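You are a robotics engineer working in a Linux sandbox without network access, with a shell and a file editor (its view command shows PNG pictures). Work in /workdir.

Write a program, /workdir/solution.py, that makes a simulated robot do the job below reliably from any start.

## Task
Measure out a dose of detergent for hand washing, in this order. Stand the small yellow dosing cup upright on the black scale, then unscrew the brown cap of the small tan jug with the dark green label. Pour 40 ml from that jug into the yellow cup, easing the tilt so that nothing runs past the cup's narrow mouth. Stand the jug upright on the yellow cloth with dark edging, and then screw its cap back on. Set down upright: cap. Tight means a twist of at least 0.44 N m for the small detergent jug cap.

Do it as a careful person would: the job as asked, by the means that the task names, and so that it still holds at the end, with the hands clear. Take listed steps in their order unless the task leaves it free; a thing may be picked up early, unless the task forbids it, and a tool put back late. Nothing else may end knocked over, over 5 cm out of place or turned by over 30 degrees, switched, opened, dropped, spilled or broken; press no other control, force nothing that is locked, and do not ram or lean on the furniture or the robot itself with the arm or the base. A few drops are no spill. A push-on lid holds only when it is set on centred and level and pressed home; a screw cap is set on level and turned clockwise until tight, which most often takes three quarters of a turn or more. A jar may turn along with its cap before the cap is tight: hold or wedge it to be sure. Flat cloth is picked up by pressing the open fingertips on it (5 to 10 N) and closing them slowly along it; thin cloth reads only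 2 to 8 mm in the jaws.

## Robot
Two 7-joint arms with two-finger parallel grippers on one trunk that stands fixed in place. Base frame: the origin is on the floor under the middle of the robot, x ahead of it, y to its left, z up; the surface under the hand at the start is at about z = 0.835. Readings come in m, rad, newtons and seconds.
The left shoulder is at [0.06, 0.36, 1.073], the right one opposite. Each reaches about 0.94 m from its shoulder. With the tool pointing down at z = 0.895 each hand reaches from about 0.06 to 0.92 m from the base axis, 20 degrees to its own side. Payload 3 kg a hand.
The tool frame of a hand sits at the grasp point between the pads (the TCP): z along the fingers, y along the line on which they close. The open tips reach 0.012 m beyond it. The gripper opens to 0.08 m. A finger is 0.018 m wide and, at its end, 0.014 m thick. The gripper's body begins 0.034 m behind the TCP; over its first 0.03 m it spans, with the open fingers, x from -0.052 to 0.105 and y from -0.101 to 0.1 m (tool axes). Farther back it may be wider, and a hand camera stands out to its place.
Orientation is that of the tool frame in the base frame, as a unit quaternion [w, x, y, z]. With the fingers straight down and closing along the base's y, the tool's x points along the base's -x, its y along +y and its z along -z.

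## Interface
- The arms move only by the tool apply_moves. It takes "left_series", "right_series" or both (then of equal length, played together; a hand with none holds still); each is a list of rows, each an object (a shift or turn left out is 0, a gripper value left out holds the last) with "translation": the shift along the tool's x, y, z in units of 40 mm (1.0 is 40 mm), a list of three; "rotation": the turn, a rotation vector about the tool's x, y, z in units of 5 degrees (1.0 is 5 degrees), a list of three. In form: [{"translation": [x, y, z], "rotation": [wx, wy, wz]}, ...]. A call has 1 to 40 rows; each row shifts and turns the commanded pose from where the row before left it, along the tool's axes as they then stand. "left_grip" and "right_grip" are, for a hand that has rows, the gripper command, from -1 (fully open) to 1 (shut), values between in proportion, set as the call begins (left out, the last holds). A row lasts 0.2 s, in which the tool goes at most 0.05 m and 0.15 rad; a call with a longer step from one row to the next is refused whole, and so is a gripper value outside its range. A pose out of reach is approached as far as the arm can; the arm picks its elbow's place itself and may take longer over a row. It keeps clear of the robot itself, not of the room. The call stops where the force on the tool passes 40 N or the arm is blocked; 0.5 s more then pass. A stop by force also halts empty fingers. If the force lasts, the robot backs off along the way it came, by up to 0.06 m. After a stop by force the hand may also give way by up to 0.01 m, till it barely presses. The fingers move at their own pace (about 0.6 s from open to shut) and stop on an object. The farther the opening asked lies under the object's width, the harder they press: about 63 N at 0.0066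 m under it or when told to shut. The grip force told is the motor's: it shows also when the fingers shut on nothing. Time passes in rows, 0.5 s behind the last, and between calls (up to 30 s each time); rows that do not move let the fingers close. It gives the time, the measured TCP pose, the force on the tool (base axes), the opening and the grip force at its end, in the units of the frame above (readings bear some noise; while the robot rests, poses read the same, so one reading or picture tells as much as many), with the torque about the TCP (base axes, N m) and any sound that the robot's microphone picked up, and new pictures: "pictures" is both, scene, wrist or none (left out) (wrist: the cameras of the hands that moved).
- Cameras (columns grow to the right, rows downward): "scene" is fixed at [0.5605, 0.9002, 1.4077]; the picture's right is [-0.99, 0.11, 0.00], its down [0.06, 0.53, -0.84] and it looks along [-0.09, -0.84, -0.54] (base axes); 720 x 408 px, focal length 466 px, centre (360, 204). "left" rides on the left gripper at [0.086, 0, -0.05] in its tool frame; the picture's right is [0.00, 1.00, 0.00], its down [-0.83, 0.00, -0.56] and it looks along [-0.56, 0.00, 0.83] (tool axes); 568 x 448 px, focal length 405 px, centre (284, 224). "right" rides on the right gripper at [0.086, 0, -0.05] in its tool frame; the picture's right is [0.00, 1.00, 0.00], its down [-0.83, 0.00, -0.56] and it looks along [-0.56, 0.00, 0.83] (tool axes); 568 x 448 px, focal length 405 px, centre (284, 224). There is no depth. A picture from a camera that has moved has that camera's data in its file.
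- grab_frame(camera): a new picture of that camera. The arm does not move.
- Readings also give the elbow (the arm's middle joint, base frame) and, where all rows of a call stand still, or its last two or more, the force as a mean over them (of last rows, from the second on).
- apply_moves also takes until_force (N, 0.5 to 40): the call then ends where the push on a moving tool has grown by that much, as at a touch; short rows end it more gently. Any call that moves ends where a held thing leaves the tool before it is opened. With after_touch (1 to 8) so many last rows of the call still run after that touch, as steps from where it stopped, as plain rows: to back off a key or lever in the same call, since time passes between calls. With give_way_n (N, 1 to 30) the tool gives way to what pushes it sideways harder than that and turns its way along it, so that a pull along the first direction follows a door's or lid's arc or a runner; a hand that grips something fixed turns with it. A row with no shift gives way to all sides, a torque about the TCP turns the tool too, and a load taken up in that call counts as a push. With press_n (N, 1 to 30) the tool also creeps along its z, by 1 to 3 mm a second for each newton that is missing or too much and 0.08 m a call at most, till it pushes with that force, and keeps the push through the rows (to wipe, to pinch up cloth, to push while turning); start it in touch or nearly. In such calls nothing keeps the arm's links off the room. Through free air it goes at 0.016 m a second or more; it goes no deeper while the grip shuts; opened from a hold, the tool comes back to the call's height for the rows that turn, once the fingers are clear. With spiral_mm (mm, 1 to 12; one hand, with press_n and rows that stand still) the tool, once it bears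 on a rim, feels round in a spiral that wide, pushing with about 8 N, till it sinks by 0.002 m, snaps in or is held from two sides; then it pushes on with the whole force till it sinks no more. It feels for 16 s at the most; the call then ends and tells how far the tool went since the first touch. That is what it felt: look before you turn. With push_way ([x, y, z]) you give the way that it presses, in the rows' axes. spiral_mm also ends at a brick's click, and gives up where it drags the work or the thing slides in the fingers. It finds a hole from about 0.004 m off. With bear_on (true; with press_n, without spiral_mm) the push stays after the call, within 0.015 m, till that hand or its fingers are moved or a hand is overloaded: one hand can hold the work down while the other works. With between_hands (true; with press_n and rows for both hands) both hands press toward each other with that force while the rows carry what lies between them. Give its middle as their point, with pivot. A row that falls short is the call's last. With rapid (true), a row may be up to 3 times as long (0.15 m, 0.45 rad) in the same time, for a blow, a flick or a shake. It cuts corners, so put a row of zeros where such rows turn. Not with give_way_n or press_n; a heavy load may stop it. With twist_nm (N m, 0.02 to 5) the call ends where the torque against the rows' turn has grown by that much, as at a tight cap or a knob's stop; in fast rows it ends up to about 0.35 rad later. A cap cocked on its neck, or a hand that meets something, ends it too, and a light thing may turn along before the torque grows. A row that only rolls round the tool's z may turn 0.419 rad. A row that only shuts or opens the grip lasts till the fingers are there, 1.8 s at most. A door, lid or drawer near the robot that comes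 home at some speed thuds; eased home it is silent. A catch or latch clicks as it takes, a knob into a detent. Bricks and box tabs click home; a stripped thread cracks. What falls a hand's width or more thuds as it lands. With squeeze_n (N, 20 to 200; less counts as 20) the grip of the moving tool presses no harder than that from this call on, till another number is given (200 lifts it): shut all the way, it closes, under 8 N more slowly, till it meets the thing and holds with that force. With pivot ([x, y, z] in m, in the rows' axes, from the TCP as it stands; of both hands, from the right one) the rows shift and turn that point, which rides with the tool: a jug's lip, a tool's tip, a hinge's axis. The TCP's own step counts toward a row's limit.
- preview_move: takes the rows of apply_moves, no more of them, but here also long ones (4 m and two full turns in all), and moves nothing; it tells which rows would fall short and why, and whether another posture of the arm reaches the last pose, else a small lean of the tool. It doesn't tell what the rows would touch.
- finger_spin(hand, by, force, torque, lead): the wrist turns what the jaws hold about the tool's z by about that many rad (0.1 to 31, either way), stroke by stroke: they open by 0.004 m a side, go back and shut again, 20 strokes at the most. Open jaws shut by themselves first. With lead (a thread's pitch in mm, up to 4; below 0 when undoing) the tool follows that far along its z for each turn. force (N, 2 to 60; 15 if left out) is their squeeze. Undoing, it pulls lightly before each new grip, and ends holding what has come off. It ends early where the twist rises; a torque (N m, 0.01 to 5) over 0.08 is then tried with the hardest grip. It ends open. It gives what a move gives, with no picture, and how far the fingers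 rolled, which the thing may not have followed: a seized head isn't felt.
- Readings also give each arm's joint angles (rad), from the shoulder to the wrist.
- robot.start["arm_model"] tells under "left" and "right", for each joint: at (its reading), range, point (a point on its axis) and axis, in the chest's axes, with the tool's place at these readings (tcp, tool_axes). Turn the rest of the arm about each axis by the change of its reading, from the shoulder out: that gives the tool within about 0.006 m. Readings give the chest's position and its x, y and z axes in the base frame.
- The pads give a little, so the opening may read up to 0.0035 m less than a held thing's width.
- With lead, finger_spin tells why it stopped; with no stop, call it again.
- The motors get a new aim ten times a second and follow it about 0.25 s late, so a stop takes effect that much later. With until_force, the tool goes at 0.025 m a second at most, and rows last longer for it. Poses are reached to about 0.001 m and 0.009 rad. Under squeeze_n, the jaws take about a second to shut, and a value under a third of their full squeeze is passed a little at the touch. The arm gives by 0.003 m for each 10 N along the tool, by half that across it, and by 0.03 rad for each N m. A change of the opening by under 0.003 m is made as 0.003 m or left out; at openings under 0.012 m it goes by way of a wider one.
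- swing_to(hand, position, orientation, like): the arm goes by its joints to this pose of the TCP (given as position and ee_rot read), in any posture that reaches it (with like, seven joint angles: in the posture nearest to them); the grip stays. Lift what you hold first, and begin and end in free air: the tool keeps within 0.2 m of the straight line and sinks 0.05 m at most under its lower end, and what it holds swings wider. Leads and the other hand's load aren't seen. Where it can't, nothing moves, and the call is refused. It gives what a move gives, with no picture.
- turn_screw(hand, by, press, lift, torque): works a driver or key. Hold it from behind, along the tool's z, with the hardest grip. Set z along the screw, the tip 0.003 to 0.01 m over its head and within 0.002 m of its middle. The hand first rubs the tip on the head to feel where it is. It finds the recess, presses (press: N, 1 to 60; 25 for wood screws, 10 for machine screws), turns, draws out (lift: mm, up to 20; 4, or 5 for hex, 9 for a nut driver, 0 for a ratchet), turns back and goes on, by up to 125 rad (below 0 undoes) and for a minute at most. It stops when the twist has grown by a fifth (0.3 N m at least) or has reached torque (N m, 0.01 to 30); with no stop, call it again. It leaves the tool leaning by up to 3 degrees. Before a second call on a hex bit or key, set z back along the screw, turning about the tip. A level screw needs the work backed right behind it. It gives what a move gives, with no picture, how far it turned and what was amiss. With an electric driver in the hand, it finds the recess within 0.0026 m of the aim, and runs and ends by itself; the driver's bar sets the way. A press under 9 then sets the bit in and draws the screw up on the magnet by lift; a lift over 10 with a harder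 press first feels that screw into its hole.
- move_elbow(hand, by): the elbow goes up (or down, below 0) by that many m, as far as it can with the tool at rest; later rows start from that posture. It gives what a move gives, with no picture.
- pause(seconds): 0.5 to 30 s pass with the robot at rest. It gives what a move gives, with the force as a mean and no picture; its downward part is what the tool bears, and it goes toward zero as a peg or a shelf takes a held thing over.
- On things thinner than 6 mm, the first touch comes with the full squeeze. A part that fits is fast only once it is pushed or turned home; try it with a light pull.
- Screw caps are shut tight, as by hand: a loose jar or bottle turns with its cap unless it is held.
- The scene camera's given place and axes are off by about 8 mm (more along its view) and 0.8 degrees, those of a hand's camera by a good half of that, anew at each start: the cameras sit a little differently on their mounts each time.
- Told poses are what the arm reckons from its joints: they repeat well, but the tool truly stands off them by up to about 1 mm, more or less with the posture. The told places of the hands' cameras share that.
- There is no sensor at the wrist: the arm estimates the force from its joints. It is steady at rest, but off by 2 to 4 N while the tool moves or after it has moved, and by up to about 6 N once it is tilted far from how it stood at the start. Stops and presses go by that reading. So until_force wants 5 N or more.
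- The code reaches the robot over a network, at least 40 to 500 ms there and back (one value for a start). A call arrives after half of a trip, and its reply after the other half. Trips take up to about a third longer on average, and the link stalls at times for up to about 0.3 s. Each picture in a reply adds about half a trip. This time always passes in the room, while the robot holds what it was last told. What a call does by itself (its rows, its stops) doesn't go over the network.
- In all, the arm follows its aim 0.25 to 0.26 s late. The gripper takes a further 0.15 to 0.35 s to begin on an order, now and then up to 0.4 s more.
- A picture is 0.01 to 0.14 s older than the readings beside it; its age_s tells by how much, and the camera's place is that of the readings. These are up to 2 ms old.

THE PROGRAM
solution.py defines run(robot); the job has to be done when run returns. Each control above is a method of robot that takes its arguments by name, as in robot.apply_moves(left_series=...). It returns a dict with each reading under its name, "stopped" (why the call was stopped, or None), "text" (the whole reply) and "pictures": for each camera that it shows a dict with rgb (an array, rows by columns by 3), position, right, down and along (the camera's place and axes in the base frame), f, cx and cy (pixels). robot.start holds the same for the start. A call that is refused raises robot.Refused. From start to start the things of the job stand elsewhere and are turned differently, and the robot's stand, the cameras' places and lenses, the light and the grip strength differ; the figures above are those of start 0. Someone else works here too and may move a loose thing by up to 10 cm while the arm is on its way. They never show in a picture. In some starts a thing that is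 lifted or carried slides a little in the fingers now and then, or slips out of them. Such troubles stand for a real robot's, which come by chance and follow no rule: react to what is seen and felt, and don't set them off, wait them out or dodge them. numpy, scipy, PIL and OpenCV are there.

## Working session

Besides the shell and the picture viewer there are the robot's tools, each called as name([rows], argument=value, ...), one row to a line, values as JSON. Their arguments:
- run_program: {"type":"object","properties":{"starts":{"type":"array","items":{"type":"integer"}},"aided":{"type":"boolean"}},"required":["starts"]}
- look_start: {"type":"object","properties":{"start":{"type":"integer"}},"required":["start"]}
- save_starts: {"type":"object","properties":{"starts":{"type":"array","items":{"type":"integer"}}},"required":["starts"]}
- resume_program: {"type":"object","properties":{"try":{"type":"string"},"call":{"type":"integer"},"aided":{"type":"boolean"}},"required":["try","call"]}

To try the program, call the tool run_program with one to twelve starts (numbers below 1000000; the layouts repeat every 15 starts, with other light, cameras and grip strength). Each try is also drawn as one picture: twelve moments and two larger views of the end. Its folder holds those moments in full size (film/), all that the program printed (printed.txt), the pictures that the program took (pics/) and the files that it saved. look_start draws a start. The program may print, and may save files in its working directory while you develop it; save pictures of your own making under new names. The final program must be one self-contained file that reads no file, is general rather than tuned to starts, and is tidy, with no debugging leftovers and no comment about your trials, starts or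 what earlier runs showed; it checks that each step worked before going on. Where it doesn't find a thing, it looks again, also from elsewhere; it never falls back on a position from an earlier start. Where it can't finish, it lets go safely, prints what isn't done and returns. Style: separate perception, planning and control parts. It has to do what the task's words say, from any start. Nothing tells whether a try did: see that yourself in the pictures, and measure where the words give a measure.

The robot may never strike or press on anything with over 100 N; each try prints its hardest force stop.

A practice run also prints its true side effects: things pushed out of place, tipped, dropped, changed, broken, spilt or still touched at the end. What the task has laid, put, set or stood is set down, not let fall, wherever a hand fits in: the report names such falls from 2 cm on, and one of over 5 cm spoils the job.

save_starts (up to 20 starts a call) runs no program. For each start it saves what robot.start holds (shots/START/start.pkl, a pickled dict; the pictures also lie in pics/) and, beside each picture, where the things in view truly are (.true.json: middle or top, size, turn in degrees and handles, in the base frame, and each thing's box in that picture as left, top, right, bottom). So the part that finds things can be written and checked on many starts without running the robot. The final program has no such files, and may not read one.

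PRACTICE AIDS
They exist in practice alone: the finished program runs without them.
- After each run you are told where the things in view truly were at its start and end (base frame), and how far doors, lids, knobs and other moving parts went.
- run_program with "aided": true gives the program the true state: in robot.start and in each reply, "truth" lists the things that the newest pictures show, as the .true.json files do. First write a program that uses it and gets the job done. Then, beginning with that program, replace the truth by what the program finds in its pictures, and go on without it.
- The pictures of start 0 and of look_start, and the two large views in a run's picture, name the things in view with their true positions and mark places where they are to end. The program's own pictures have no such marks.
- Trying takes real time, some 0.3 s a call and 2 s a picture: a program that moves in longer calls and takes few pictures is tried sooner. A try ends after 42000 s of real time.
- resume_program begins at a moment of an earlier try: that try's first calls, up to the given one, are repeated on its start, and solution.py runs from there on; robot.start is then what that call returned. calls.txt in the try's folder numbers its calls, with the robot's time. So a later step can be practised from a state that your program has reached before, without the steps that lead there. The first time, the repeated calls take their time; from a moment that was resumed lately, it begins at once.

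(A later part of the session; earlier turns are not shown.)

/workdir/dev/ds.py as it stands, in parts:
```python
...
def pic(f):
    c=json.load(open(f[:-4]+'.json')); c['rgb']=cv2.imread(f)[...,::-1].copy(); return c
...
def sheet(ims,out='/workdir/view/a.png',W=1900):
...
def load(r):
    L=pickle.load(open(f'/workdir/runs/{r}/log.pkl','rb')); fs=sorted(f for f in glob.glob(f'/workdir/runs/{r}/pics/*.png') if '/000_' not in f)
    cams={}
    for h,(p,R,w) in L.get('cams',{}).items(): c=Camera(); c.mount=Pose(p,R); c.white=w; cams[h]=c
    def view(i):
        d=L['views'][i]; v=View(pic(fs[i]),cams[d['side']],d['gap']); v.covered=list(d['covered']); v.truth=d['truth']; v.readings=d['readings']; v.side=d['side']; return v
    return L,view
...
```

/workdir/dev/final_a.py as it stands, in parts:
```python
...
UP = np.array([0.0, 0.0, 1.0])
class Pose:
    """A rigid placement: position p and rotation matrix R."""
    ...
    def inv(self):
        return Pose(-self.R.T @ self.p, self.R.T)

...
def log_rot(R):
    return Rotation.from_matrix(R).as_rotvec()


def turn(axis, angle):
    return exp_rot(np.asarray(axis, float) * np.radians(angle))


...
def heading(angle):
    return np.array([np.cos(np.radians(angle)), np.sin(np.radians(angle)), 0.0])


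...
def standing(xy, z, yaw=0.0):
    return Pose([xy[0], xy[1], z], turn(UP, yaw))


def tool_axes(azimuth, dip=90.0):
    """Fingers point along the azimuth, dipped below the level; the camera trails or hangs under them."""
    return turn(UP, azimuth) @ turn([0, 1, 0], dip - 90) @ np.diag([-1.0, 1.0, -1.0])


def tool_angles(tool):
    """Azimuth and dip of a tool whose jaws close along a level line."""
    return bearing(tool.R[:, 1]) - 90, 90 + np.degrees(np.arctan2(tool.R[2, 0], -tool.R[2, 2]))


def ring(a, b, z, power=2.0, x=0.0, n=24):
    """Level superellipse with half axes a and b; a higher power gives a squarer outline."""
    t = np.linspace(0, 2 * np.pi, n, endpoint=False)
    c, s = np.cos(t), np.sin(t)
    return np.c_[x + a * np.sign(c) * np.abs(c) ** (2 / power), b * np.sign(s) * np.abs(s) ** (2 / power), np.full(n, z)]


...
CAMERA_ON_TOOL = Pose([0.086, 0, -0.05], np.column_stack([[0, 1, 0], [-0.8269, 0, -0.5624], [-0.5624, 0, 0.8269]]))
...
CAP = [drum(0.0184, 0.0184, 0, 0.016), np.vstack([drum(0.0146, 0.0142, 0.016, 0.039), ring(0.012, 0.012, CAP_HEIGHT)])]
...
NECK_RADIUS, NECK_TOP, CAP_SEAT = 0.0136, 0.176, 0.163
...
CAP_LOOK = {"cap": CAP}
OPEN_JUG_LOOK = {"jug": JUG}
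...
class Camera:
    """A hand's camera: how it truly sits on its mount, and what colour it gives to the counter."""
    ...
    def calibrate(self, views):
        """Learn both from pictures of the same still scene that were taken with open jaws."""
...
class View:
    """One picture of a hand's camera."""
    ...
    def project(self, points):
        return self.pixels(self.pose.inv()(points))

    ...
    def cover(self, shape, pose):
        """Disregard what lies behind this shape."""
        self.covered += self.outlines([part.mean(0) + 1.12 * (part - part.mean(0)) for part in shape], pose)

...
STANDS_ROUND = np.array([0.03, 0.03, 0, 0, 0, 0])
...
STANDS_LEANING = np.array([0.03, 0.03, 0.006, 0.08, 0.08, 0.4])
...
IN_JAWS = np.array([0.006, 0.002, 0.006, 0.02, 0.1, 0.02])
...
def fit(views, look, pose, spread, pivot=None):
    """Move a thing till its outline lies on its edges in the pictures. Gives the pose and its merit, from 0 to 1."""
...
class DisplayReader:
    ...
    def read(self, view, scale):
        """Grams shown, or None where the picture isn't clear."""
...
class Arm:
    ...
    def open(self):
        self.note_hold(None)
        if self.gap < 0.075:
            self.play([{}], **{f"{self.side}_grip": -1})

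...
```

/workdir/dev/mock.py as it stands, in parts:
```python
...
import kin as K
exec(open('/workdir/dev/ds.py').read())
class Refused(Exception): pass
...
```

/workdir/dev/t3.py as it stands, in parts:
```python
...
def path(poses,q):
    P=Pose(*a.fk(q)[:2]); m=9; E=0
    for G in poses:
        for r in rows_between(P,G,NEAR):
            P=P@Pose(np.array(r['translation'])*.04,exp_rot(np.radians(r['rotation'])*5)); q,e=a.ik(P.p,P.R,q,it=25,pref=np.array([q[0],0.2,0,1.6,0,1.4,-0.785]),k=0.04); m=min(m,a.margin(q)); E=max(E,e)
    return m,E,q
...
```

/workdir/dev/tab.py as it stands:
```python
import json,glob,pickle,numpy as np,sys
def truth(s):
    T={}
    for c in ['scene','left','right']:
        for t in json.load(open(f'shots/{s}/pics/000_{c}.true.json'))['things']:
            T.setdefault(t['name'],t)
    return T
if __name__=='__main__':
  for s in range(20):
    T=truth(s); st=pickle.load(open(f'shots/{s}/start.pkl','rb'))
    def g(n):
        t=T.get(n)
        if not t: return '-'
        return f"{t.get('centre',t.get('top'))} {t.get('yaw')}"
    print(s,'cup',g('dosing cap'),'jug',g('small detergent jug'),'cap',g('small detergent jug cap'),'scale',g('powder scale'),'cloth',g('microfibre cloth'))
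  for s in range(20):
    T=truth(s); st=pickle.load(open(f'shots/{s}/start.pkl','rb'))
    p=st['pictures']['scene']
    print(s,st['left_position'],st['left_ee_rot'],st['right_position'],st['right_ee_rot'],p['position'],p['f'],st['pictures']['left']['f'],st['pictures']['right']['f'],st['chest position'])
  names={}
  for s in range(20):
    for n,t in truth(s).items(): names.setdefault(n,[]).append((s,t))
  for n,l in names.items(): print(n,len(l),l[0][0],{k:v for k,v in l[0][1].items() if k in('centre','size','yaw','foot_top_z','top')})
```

View /workdir/runs/038_start48/film.png

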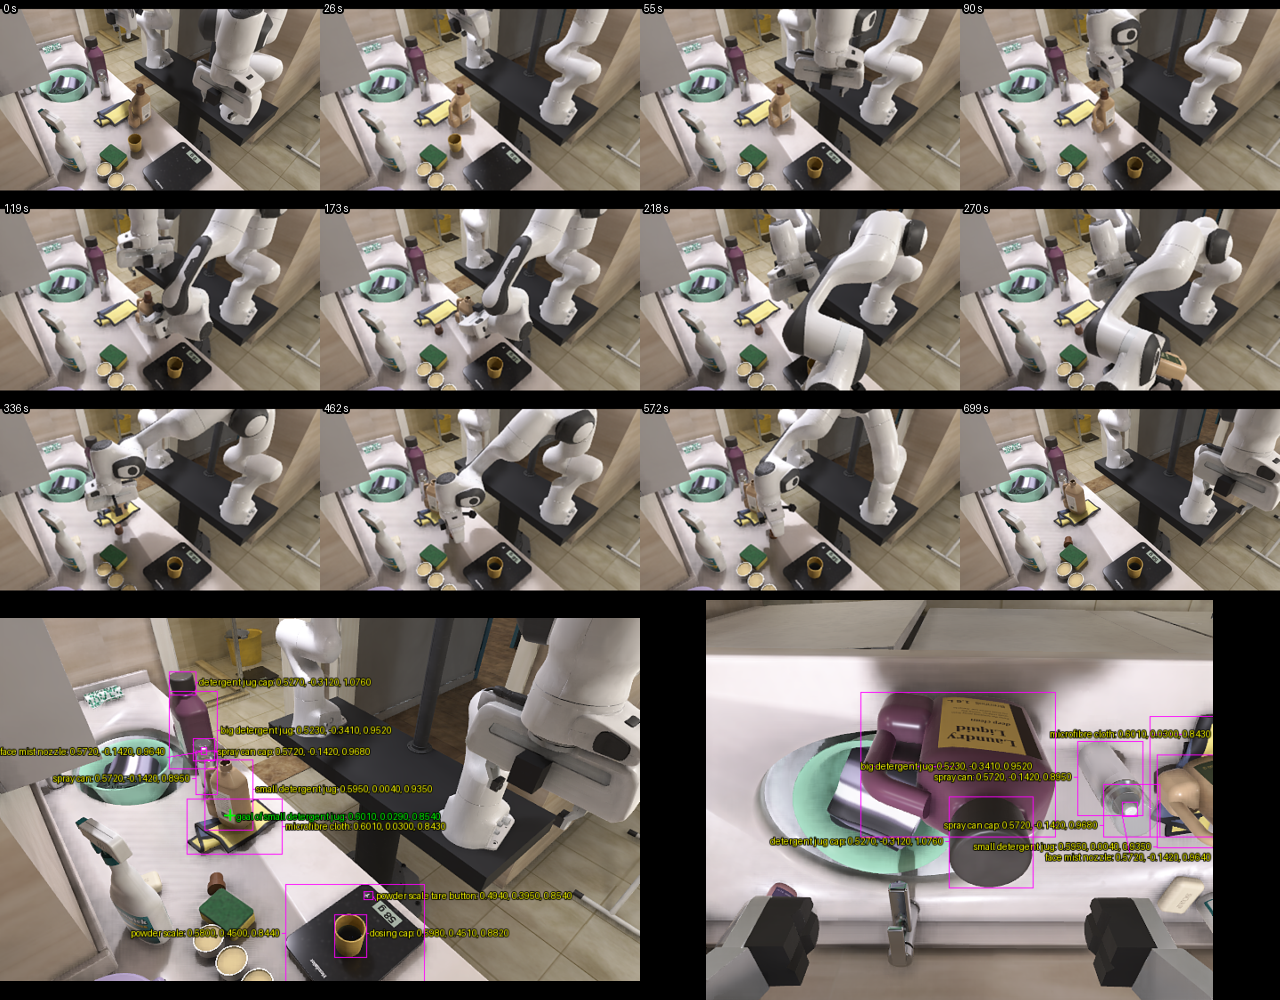

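```bash
cd /workdir/dev; cat > v2.py <<'EOF'
# v2.py RUN nnn... : raw pictures by file number, with tool pose
exec(open('/workdir/dev/ds.py').read())
ims=[]
for n in sys.argv[2:]:
    f=glob.glob(f'/workdir/runs/{sys.argv[1]}/pics/{int(n):03d}_*.png')[0]; v=View(pic(f),Camera(),0.08); t=v.told@CAMERA_ON_TOOL.inv()
    im=v.rgb.copy(); cv2.putText(im,n,(5,20),0,0.7,(255,0,0),2); ims.append(im); print(n,f[-9:-4],t.p.round(4),np.round(tool_angles(t),1))
sheet(ims,W=1720)
EOF
python3 v2.py 038_start48 294 299 304 333 353 358 411 464 517
```

```text
294 _left [0.5818 0.0308 1.1246] [-34.9  89.7]
299 _left [0.6514 0.1402 0.9071] [-104.9   89.8]
304 _left [0.58   0.0317 1.0683] [-105.3   89.9]
333 _left [ 0.4907 -0.0355  1.1545] [34.9 91.7]
353 _left [0.6113 0.202  0.9081] [-14.7  89.8]
358 _left [0.5802 0.027  1.0688] [-15.4  89.1]
411 _left [0.581  0.0266 1.0678] [-14.7  88.9]
464 _left [0.582  0.026  1.0681] [-15.   89.3]
517 _left [0.5836 0.0237 1.068 ] [-14.9  89.2]
```

View /workdir/view/a.png

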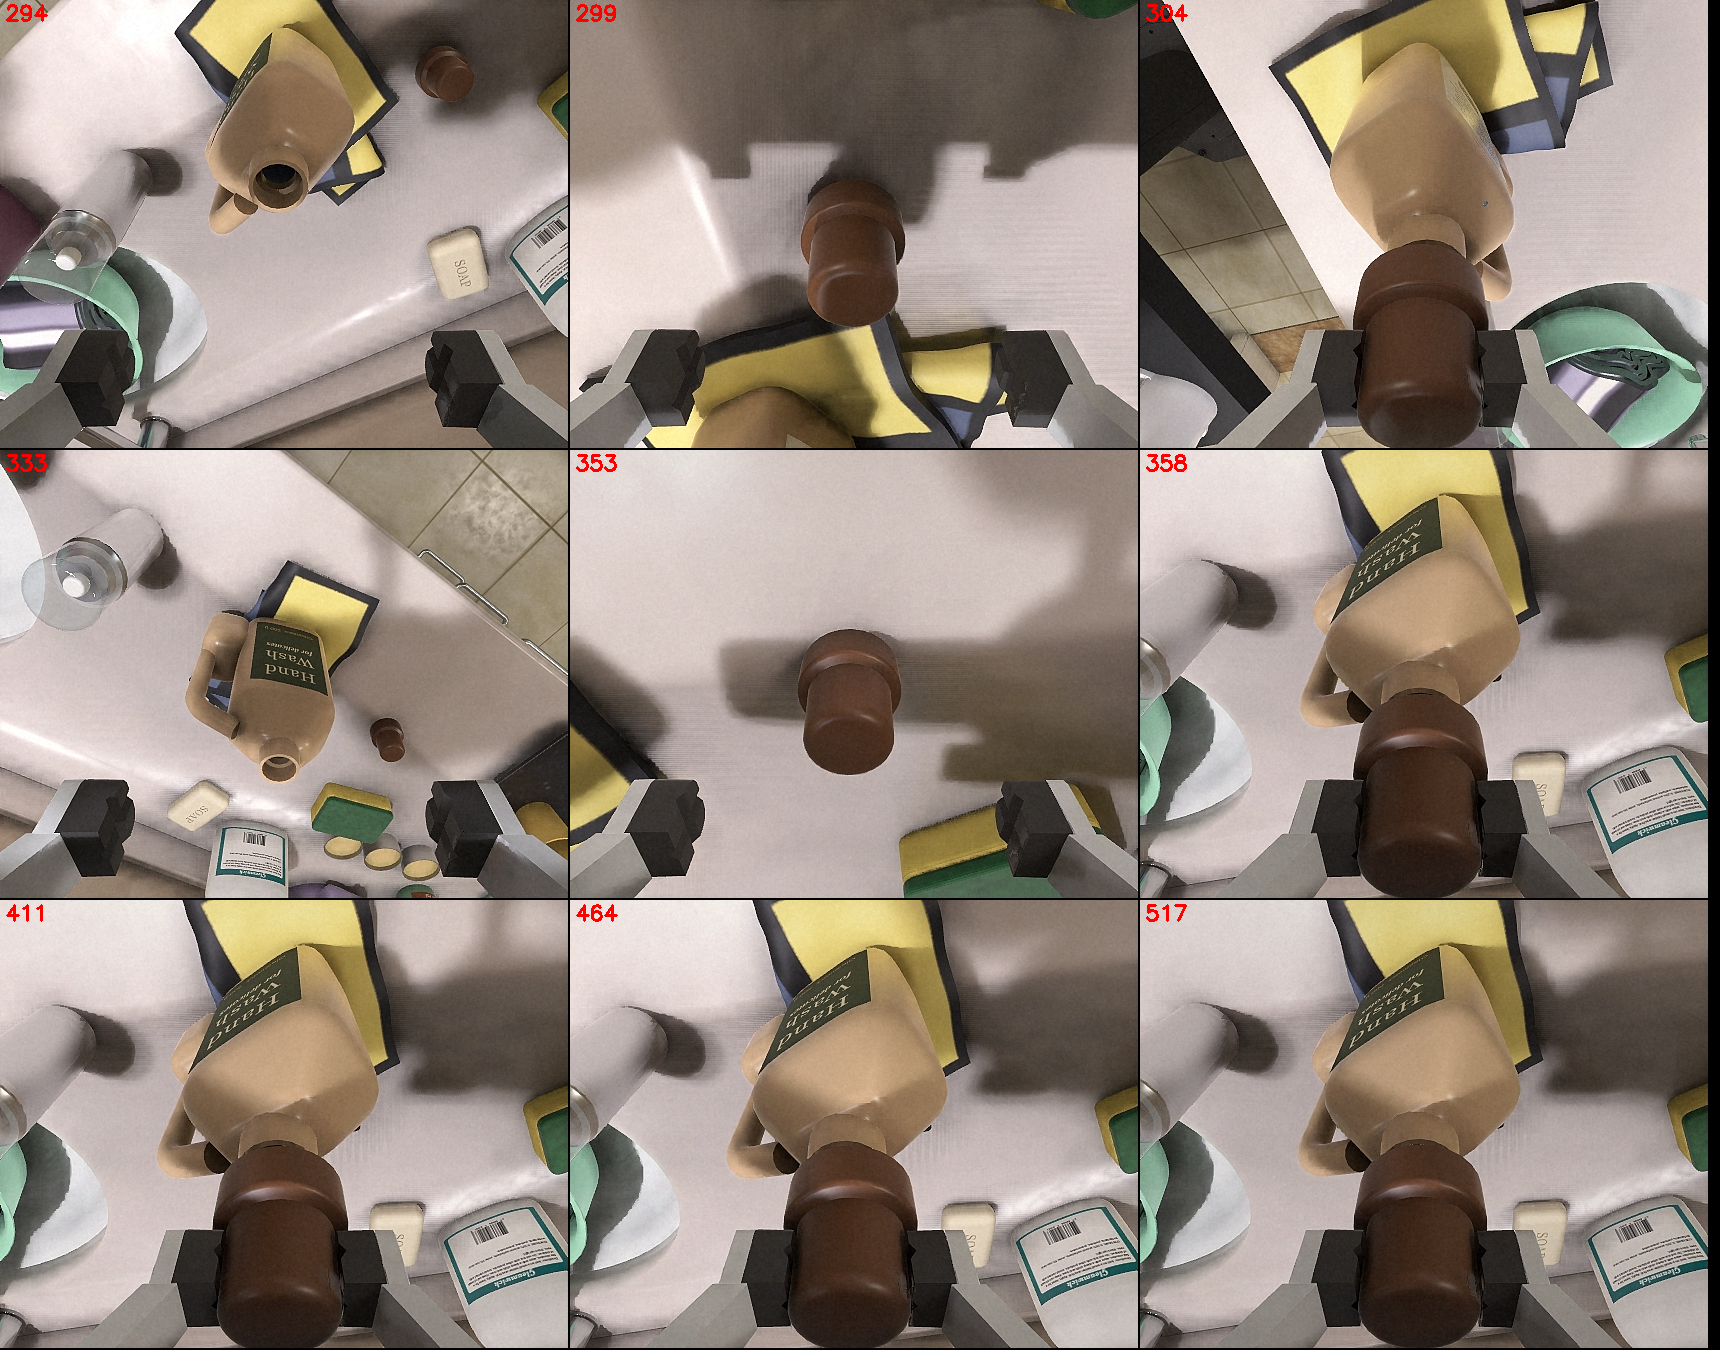

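```bash
cd /workdir/dev; cat > t21.py <<'EOF'
# seating offsets in runs without a log
exec(open('/workdir/dev/ds.py').read())
END={48:(.595,.004,-71),49:(.493,.014,-68),50:(.54,.013,-70),51:(.541,-.036,-68),52:(.543,.019,-69),53:(.592,.009,-69),54:(.543,.021,-69),55:(.544,.056,-68),56:(.541,.011,-69),57:(.541,.012,-69),58:(.548,-.023,-64),59:(.541,.059,-69)}
def load2(s,run='038'):
    fs=sorted(f for f in glob.glob(f'/workdir/runs/{run}_start{s}/pics/*.png') if '/000_' not in f); cams={}
    for h,n in(('left',5),('right',4)):
        cam=cams[h]=Camera(); cf=f'/tmp/cal_{run}_{s}_{h}.pkl'
        if os.path.exists(cf): p,R,cam.white=pickle.load(open(cf,'rb')); cam.mount=Pose(p,R)
        else: cam.calibrate([View(pic(f),cam,0.08) for f in fs if f.endswith(h+'.png')][:n]); pickle.dump((cam.mount.p,cam.mount.R,cam.white),open(cf,'wb'))
    calls=[l.split() for l in open(f'/workdir/runs/{run}_start{s}/calls.txt')]; grabs=[i for i,c in enumerate(calls) if c[3]=='grab_frame']
    side=lambda i:'left' if fs[i].endswith('left.png') else 'right'
    view=lambda i,gap=0.08:View(pic(fs[i]),cams[side(i)],gap)
    def tl(i):
        c=json.load(open(fs[i][:-4]+'.json')); R=Rotation.from_matrix(np.column_stack([c['right'],c['down'],c['along']])).as_matrix(); return Pose(c['position'],R)@CAMERA_ON_TOOL.inv()
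    return fs,cams,calls,grabs,side,view,tl
if __name__=='__main__':
  for s in map(int,sys.argv[1:]):
    fs,cams,calls,grabs,side,view,tl=load2(s); e=END[s]; neck=np.array(e[:2])-0.018*heading(e[2])[:2]+[-.0008,.0012]
    m=cams['left'].mount; print('==',s,'neck end',neck.round(4),'mount',(m.p*1e3).round(1),np.degrees(log_rot(m.R)).round(2))
    for i in range(30,len(fs)):
        t=tl(i)
        if side(i)=='left' and 1.06<t.p[2]<1.075 and np.linalg.norm(t.p[:2]-neck)<0.03 and abs(tool_angles(t)[1]-90)<8:
            nxt=grabs[i+1] if i+1<len(grabs) else len(calls); dts=np.diff([float(c[1]) for c in calls[grabs[i]:nxt]]).round(1)
            v=view(i,0.0295); cap0=t@Pose(0.032*UP,tool_axes(0)); cap,mc=fit([v],CAP_LOOK,cap0,STANDS_ROUND); cap2,m2=fit([v],CAP_LOOK,cap0,IN_JAWS,t)
            v.cover(CAP,cap0); j0=standing(t.p[:2]+[.0015,-.002],0.848,-70)@Pose(R=turn(heading(115),1)); jug,mj=fit([v],OPEN_JUG_LOOK,j0,STANDS_LEANING)
            az=tool_angles(t)[0]; loc=lambda p:(turn(UP,-az)[:2,:2]@(np.array(p[:2])-t.p[:2])*1e3).round(1)
            print(' ',os.path.basename(fs[i])[:3],'az',round(az),'tcp',t.p.round(4),'cap',loc(cap.p),'cap2',loc(cap2.p),round((cap2.p[2]-cap0.p[2])*1e3,1),'jug',loc(jug(NECK_TOP*UP)),round(jug.p[2],4),'END',loc(neck),'n',len(dts),' '.join(map(str,dts[:24])))
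EOF
(OMP_NUM_THREADS=1 python3 t21.py 48 49 50 51 52 53 > /tmp/a1.txt 2>&1 &) ; OMP_NUM_THREADS=1 python3 t21.py 54 55 56 57 58 59 > /tmp/a2.txt 2>&1; sleep 8; cat /tmp/a1.txt /tmp/a2.txt
```

```text
== 48 neck end [0.5883 0.0222] mount [ 1.3  4.9 -8.9] [ 0.39 -0.03 -0.05]
  304 az -105 tcp [0.58   0.0317 1.0683] cap [-0.5  1.1] cap2 [-1.1  1.1] 0.7 jug [-1.3  4.6] 0.8452 END [ 6.9 10.6] n 26 0.9 1.6 1.3 0.8 1.4 1.1 0.8 1.5 1.2 0.8 1.4 1.2 0.8 1.5 1.1 0.8 1.5 1.2 0.7 1.5 1.2 5.0 1.7 1.6
  358 az -15 tcp [0.5802 0.027  1.0688] cap [0.  0.3] cap2 [0.1 0.4] 0.0 jug [1.8 0.2] 0.8479 END [ 9.1 -2.4] n 26 0.9 1.5 1.1 0.9 1.4 1.1 0.8 1.4 1.2 0.8 1.3 1.1 0.8 1.4 1.2 0.8 1.3 1.1 0.8 1.5 1.1 5.0 1.7 1.4
  411 az -15 tcp [0.581  0.0266 1.0678] cap [0.9 0.3] cap2 [0.3 0.4] 0.8 jug [ 1.7 -0.5] 0.848 END [ 8.2 -2.3] n 26 0.9 1.6 1.1 0.8 1.4 1.2 0.8 1.4 1.1 0.8 1.4 1.2 0.8 1.3 1.3 0.9 1.4 1.2 0.8 1.4 1.1 5.0 1.8 1.4
  464 az -15 tcp [0.582  0.026  1.0681] cap [0.4 0.3] cap2 [0.5 0.4] -0.0 jug [ 2. -1.] 0.8477 END [ 7.1 -2.1] n 26 0.9 1.6 1.1 0.8 1.5 1.3 0.8 1.3 1.1 0.8 1.5 1.1 0.8 1.4 1.2 0.8 1.4 1.1 0.9 1.2 1.2 5.0 1.7 1.7
  517 az -15 tcp [0.5836 0.0237 1.068 ] cap [0.  0.3] cap2 [0.6 0.3] -0.7 jug [1.6 0.2] 0.8475 END [ 5.  -0.2] n 25 1.0 1.5 1.2 0.8 1.4 1.2 0.8 1.4 1.2 0.8 1.4 1.1 0.8 1.4 1.2 0.8 1.4 1.1 0.8 1.5 1.2 3.9 1.6 1.6
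== 49 neck end [0.4855 0.0319] mount [3.2 2.9 0.4] [0.29 0.18 0.1 ]
  270 az 15 tcp [0.4838 0.0282 1.0681] cap [0.2 0.3] cap2 [-1.1  0.4] 2.0 jug [0.7 1.1] 0.8478 END [2.5 3.2] n 5 1.1 2.0 1.8 1.7 3.5
== 50 neck end [0.533  0.0311] mount [ 1.7  3.2 -1.1] [-0.    0.46 -0.1 ]
  265 az 15 tcp [0.5308 0.0285 1.0682] cap [1.  0.1] cap2 [0.1 0.2] 1.6 jug [1.7 0.9] 0.8478 END [2.8 2. ] n 5 1.2 2.3 1.5 1.7 3.5
== 51 neck end [ 0.5335 -0.0181] mount [-1.8  1.8  5. ] [-0.06  0.31 -0.6 ]
  266 az 15 tcp [ 0.5319 -0.0161  1.0699] cap [ 0.2 -0.7] cap2 [-1.2 -0.7] 1.9 jug [ 0.4 -0.9] 0.8489 END [ 1.  -2.3] n 5 0.9 2.2 1.6 1.6 3.6
== 52 neck end [0.5357 0.037 ] mount [-3.9 -0.  -1.3] [0.45 0.06 0.08]
  364 az -45 tcp [0.5339 0.0364 1.0687] cap [-0.8 -0.3] cap2 [-0.8 -0.3] 0.2 jug [-0.2  0.1] 0.8473 END [0.9 1.7] n 18 1.3 1.9 1.5 1.0 1.8 1.4 1.1 1.1 1.8 1.4 1.0 1.8 1.4 1.1 2.1 1.6 1.9 2.3
== 53 neck end [0.5847 0.027 ] mount [-1.9  0.7 -6.5] [ 0.53  0.4  -0.15]
  348 az -45 tcp [0.5803 0.0249 1.0675] cap [0.1 0.5] cap2 [-0.5  0.4] 0.8 jug [-0.7  3.3] 0.8473 END [1.6 4.6] n 18 1.1 1.8 1.3 0.9 1.6 1.4 1.2 1.6 1.4 1.1 1.7 1.4 1.0 1.6 1.5 2.0 1.7 2.3
== 54 neck end [0.5357 0.039 ] mount [-1.9  2.7 -3. ] [0.13 0.1  0.29]
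  285 az -105 tcp [0.5342 0.0401 1.0685] cap [0.  0.4] cap2 [0.3 0.4] -0.5 jug [-0.6  2.9] 0.8451 END [0.7 1.7] n 27 1.1 1.6 1.2 0.9 1.6 1.3 0.8 0.9 1.7 1.3 0.8 1.6 1.2 0.9 1.5 1.3 0.8 1.6 1.2 0.9 0.9 1.7 1.3 5.0
  486 az -45 tcp [0.5304 0.0401 1.069 ] cap [ 1.1 -0.1] cap2 [ 0.8 -0.2] 0.3 jug [2.  0.7] 0.8476 END [4.5 3. ] n 5 1.0 2.1 1.5 1.7 2.2
== 55 neck end [0.5365 0.0739] mount [ 2.2  4.3 -0. ] [ 0.18  0.52 -0.05]
  274 az -105 tcp [0.53   0.0835 1.0679] cap [-0.3  1.1] cap2 [0.2 1.1] -0.8 jug [-0.4  6.1] 0.8442 END [7.6 8.8] n 29 0.9 1.6 1.1 0.8 0.7 1.6 1.1 0.8 1.4 1.2 0.8 1.4 1.2 0.7 0.8 1.6 1.1 0.8 1.4 1.2 0.8 0.7 1.6 1.2
  331 az -15 tcp [0.5307 0.0778 1.0679] cap [0.9 0.5] cap2 [1.7 0.5] -0.6 jug [2.6 0.5] 0.8483 END [ 6.6 -2.3] n 28 0.9 1.4 1.1 0.9 1.4 1.1 0.8 1.4 1.1 0.7 1.4 1.1 0.8 0.8 1.4 1.1 0.7 1.4 1.1 0.8 0.8 1.4 1.1 4.9
  387 az -15 tcp [0.5316 0.0761 1.0683] cap [0.8 0.5] cap2 [1.7 0.6] -0.9 jug [2.2 0. ] 0.8469 END [ 5.2 -0.8] n 26 0.9 1.4 1.2 0.8 1.4 1.2 0.8 1.4 1.1 0.8 1.4 1.1 0.8 1.4 1.2 0.7 1.4 1.2 0.8 1.5 1.2 5.1 1.8 1.5
  440 az -15 tcp [0.5327 0.0741 1.0688] cap [1.1 0.6] cap2 [2.  0.6] -0.7 jug [2.9 0.2] 0.847 END [3.7 0.7] n 12 0.9 1.5 1.1 0.8 1.4 1.1 0.8 0.8 2.0 1.6 1.6 2.6
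== 56 neck end [0.5337 0.029 ] mount [1.4 0.8 2.2] [-0.13 -0.32 -0.24]
  302 az -45 tcp [0.5312 0.0331 1.0684] cap [ 0.9 -0.3] cap2 [ 0.6 -0.4] 0.3 jug [0.7 1.6] 0.8475 END [ 4.7 -1.1] n 5 0.9 2.1 1.8 1.6 2.1
== 57 neck end [0.5337 0.03  ] mount [-5.4 -0.5 -2.7] [-0.18  0.18 -0.01]
  265 az 15 tcp [0.5319 0.031  1.0679] cap [ 1.3 -0.4] cap2 [ 0.9 -0.5] 0.8 jug [1.5 0.1] 0.8476 END [ 1.5 -1.4] n 5 1.1 2.1 1.9 1.8 3.5
== 58 neck end [ 0.5393 -0.0056] mount [ 6.  -3.4  2.7] [0.53 0.13 0.02]
  287 az 15 tcp [ 0.5334 -0.0247  1.0672] cap [ 0.8 -0.2] cap2 [ 0.6 -0.1] 0.9 jug [ 5.  -0.6] 0.8479 END [10.6 16.9] n 28 1.0 1.5 1.2 0.8 1.5 1.2 0.8 0.8 1.5 1.2 0.8 1.5 1.2 1.0 1.5 1.1 0.8 0.8 1.5 1.3 0.7 1.5 1.2 4.9
  435 az -60 tcp [ 0.5354 -0.0116  1.069 ] cap [-1.8  0.6] cap2 [-1.6  0.6] -0.1 jug [ 0.2 -0. ] 0.8475 END [-3.2  6.4] n 17 0.9 1.6 1.1 1.0 1.5 1.2 0.9 1.4 1.2 0.8 1.5 1.1 0.8 2.0 1.4 1.6 1.8
== 59 neck end [0.5337 0.077 ] mount [ 2.6  2.9 -9.2] [0.13 0.63 0.17]
  276 az -105 tcp [0.5314 0.0798 1.0693] cap [-1.2  0.6] cap2 [-2.1  0.7] 0.9 jug [-3.3  3. ] 0.8456 END [2.1 3. ] n 27 1.0 1.5 1.3 0.8 1.5 1.3 0.8 1.5 1.2 0.8 0.9 1.5 1.2 0.8 1.6 1.2 0.8 1.5 1.1 0.9 1.5 1.2 5.0 1.6
  331 az -45 tcp [0.5285 0.0762 1.0675] cap [0.2 0.8] cap2 [0.2 0.8] 0.2 jug [1.  2.8] 0.8474 END [3.1 4.3] n 12 1.0 1.5 1.3 0.8 1.5 1.3 0.8 1.0 2.1 1.2 1.7 2.0
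```

```bash
cd /workdir/dev; cat > t22.py <<'EOF'
# look_at_neck fits by the left, with the neck ring drawn
import sys; A=sys.argv[1:]; sys.argv=sys.argv[:1]
exec(open('/workdir/dev/t21.py').read().replace("if __name__=='__main__'","if 0"))
ims=[]
for s in map(int,A):
    fs,cams,calls,grabs,side,view,tl=load2(s); e=END[s]; neck=np.array(e[:2])-0.018*heading(e[2])[:2]+[-.0008,.0012]
    ids=[i for i in range(40,len(fs)-1) if side(i)=='left' and abs(tool_angles(tl(i))[0]-25)<2 and abs(tool_angles(tl(i+1))[0]+35)<2 and np.linalg.norm(tl(i).p[:2]-neck)<0.04]
    i=ids[0]; vs=[view(i),view(i+1)]; j0=standing(tl(i).p,0.85,-70)
    j,m=fit(vs,OPEN_JUG_LOOK,j0,STANDS_LEANING); print(s,'both',j(NECK_TOP*UP).round(4),'lean',(j.R[:2,2]*57.3).round(1),round(m,2),'END',neck.round(4))
    for v in vs:
        j1,m=fit([v],OPEN_JUG_LOOK,j,STANDS_LEANING); print('    one',((j1(NECK_TOP*UP)-j(NECK_TOP*UP))*1e3).round(1),(j1.R[:2,2]*57.3).round(1),round(m,2))
        z=4; im=cv2.resize(v.rgb,None,fx=z,fy=z,interpolation=cv2.INTER_CUBIC); P=(v.project(j(ring(NECK_RADIUS,NECK_RADIUS,NECK_TOP,n=24)))+.5)*z-.5
        for p in P: cv2.circle(im,tuple(p.round().astype(int)),2,(0,255,255),-1)
        c=P.mean(0).astype(int); im=im[c[1]-170:c[1]+170,c[0]-170:c[0]+170].copy(); cv2.putText(im,str(s),(5,20),0,0.7,(255,0,0),2); ims.append(im)
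sheet(ims,W=1372)
EOF
python3 t22.py 48 55 58 59 54 53 49 57
```

```text
48 both [0.5817 0.0298 1.0239] lean [-1.   0.4] 0.85 END [0.5883 0.0222]
    one [-0.6  0.2  0. ] [-1.4  0.7] 0.87
    one [-1.5  1.3  1.4] [-1.4  0.7] 0.85
55 both [0.533  0.0821 1.0236] lean [-0.9  0.5] 0.79 END [0.5365 0.0739]
    one [ 0.5  0.4 -0.7] [-1.   0.7] 0.86
    one [-0.6  0.1  0.4] [-1.1  0.5] 0.72
58 both [ 0.5365 -0.0234  1.0229] lean [-4.1 -0.2] 0.62 END [ 0.5393 -0.0056]
    one [-1.2 -0.3  0.2] [-9.7 -1.9] 0.46
    one [-1.4  1.5 -1. ] [-5.6  1.1] 0.81
59 both [0.5317 0.0794 1.0242] lean [-0.8  0.3] 0.84 END [0.5337 0.077 ]
    one [ 0.1  0.2 -0.2] [-1.1  0.6] 0.88
    one [-1.1  1.1  0.9] [-1.   0.7] 0.85
54 both [0.5353 0.0389 1.0237] lean [-0.5  0.9] 0.87 END [0.5357 0.039 ]
    one [ 0.4  0.1 -0. ] [-0.7  1. ] 0.89
    one [-1.3  0.6  0.5] [-0.8  1.1] 0.84
53 both [0.5836 0.0286 1.0231] lean [-0.9 -0. ] 0.86 END [0.5847 0.027 ]
    one [-0.   0.1  0.4] [-1.2  0.3] 0.89
    one [-2.2  1.9  1.7] [-1.4  0.5] 0.85
49 both [0.4844 0.0292 1.0248] lean [-1.1 -0.1] 0.86 END [0.4855 0.0319]
    one [ 0.1  0.4 -0.4] [-1.3  0.2] 0.9
    one [-1.6 -0.7 -0.6] [-2.9 -0.6] 0.81
57 both [0.534  0.0314 1.0239] lean [-0.3  0.9] 0.85 END [0.5337 0.03  ]
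    one [ 0.  0. -0.] [-0.4  1. ] 0.89
    one [-1.3  1.2  1.1] [-0.6  1.3] 0.82
```

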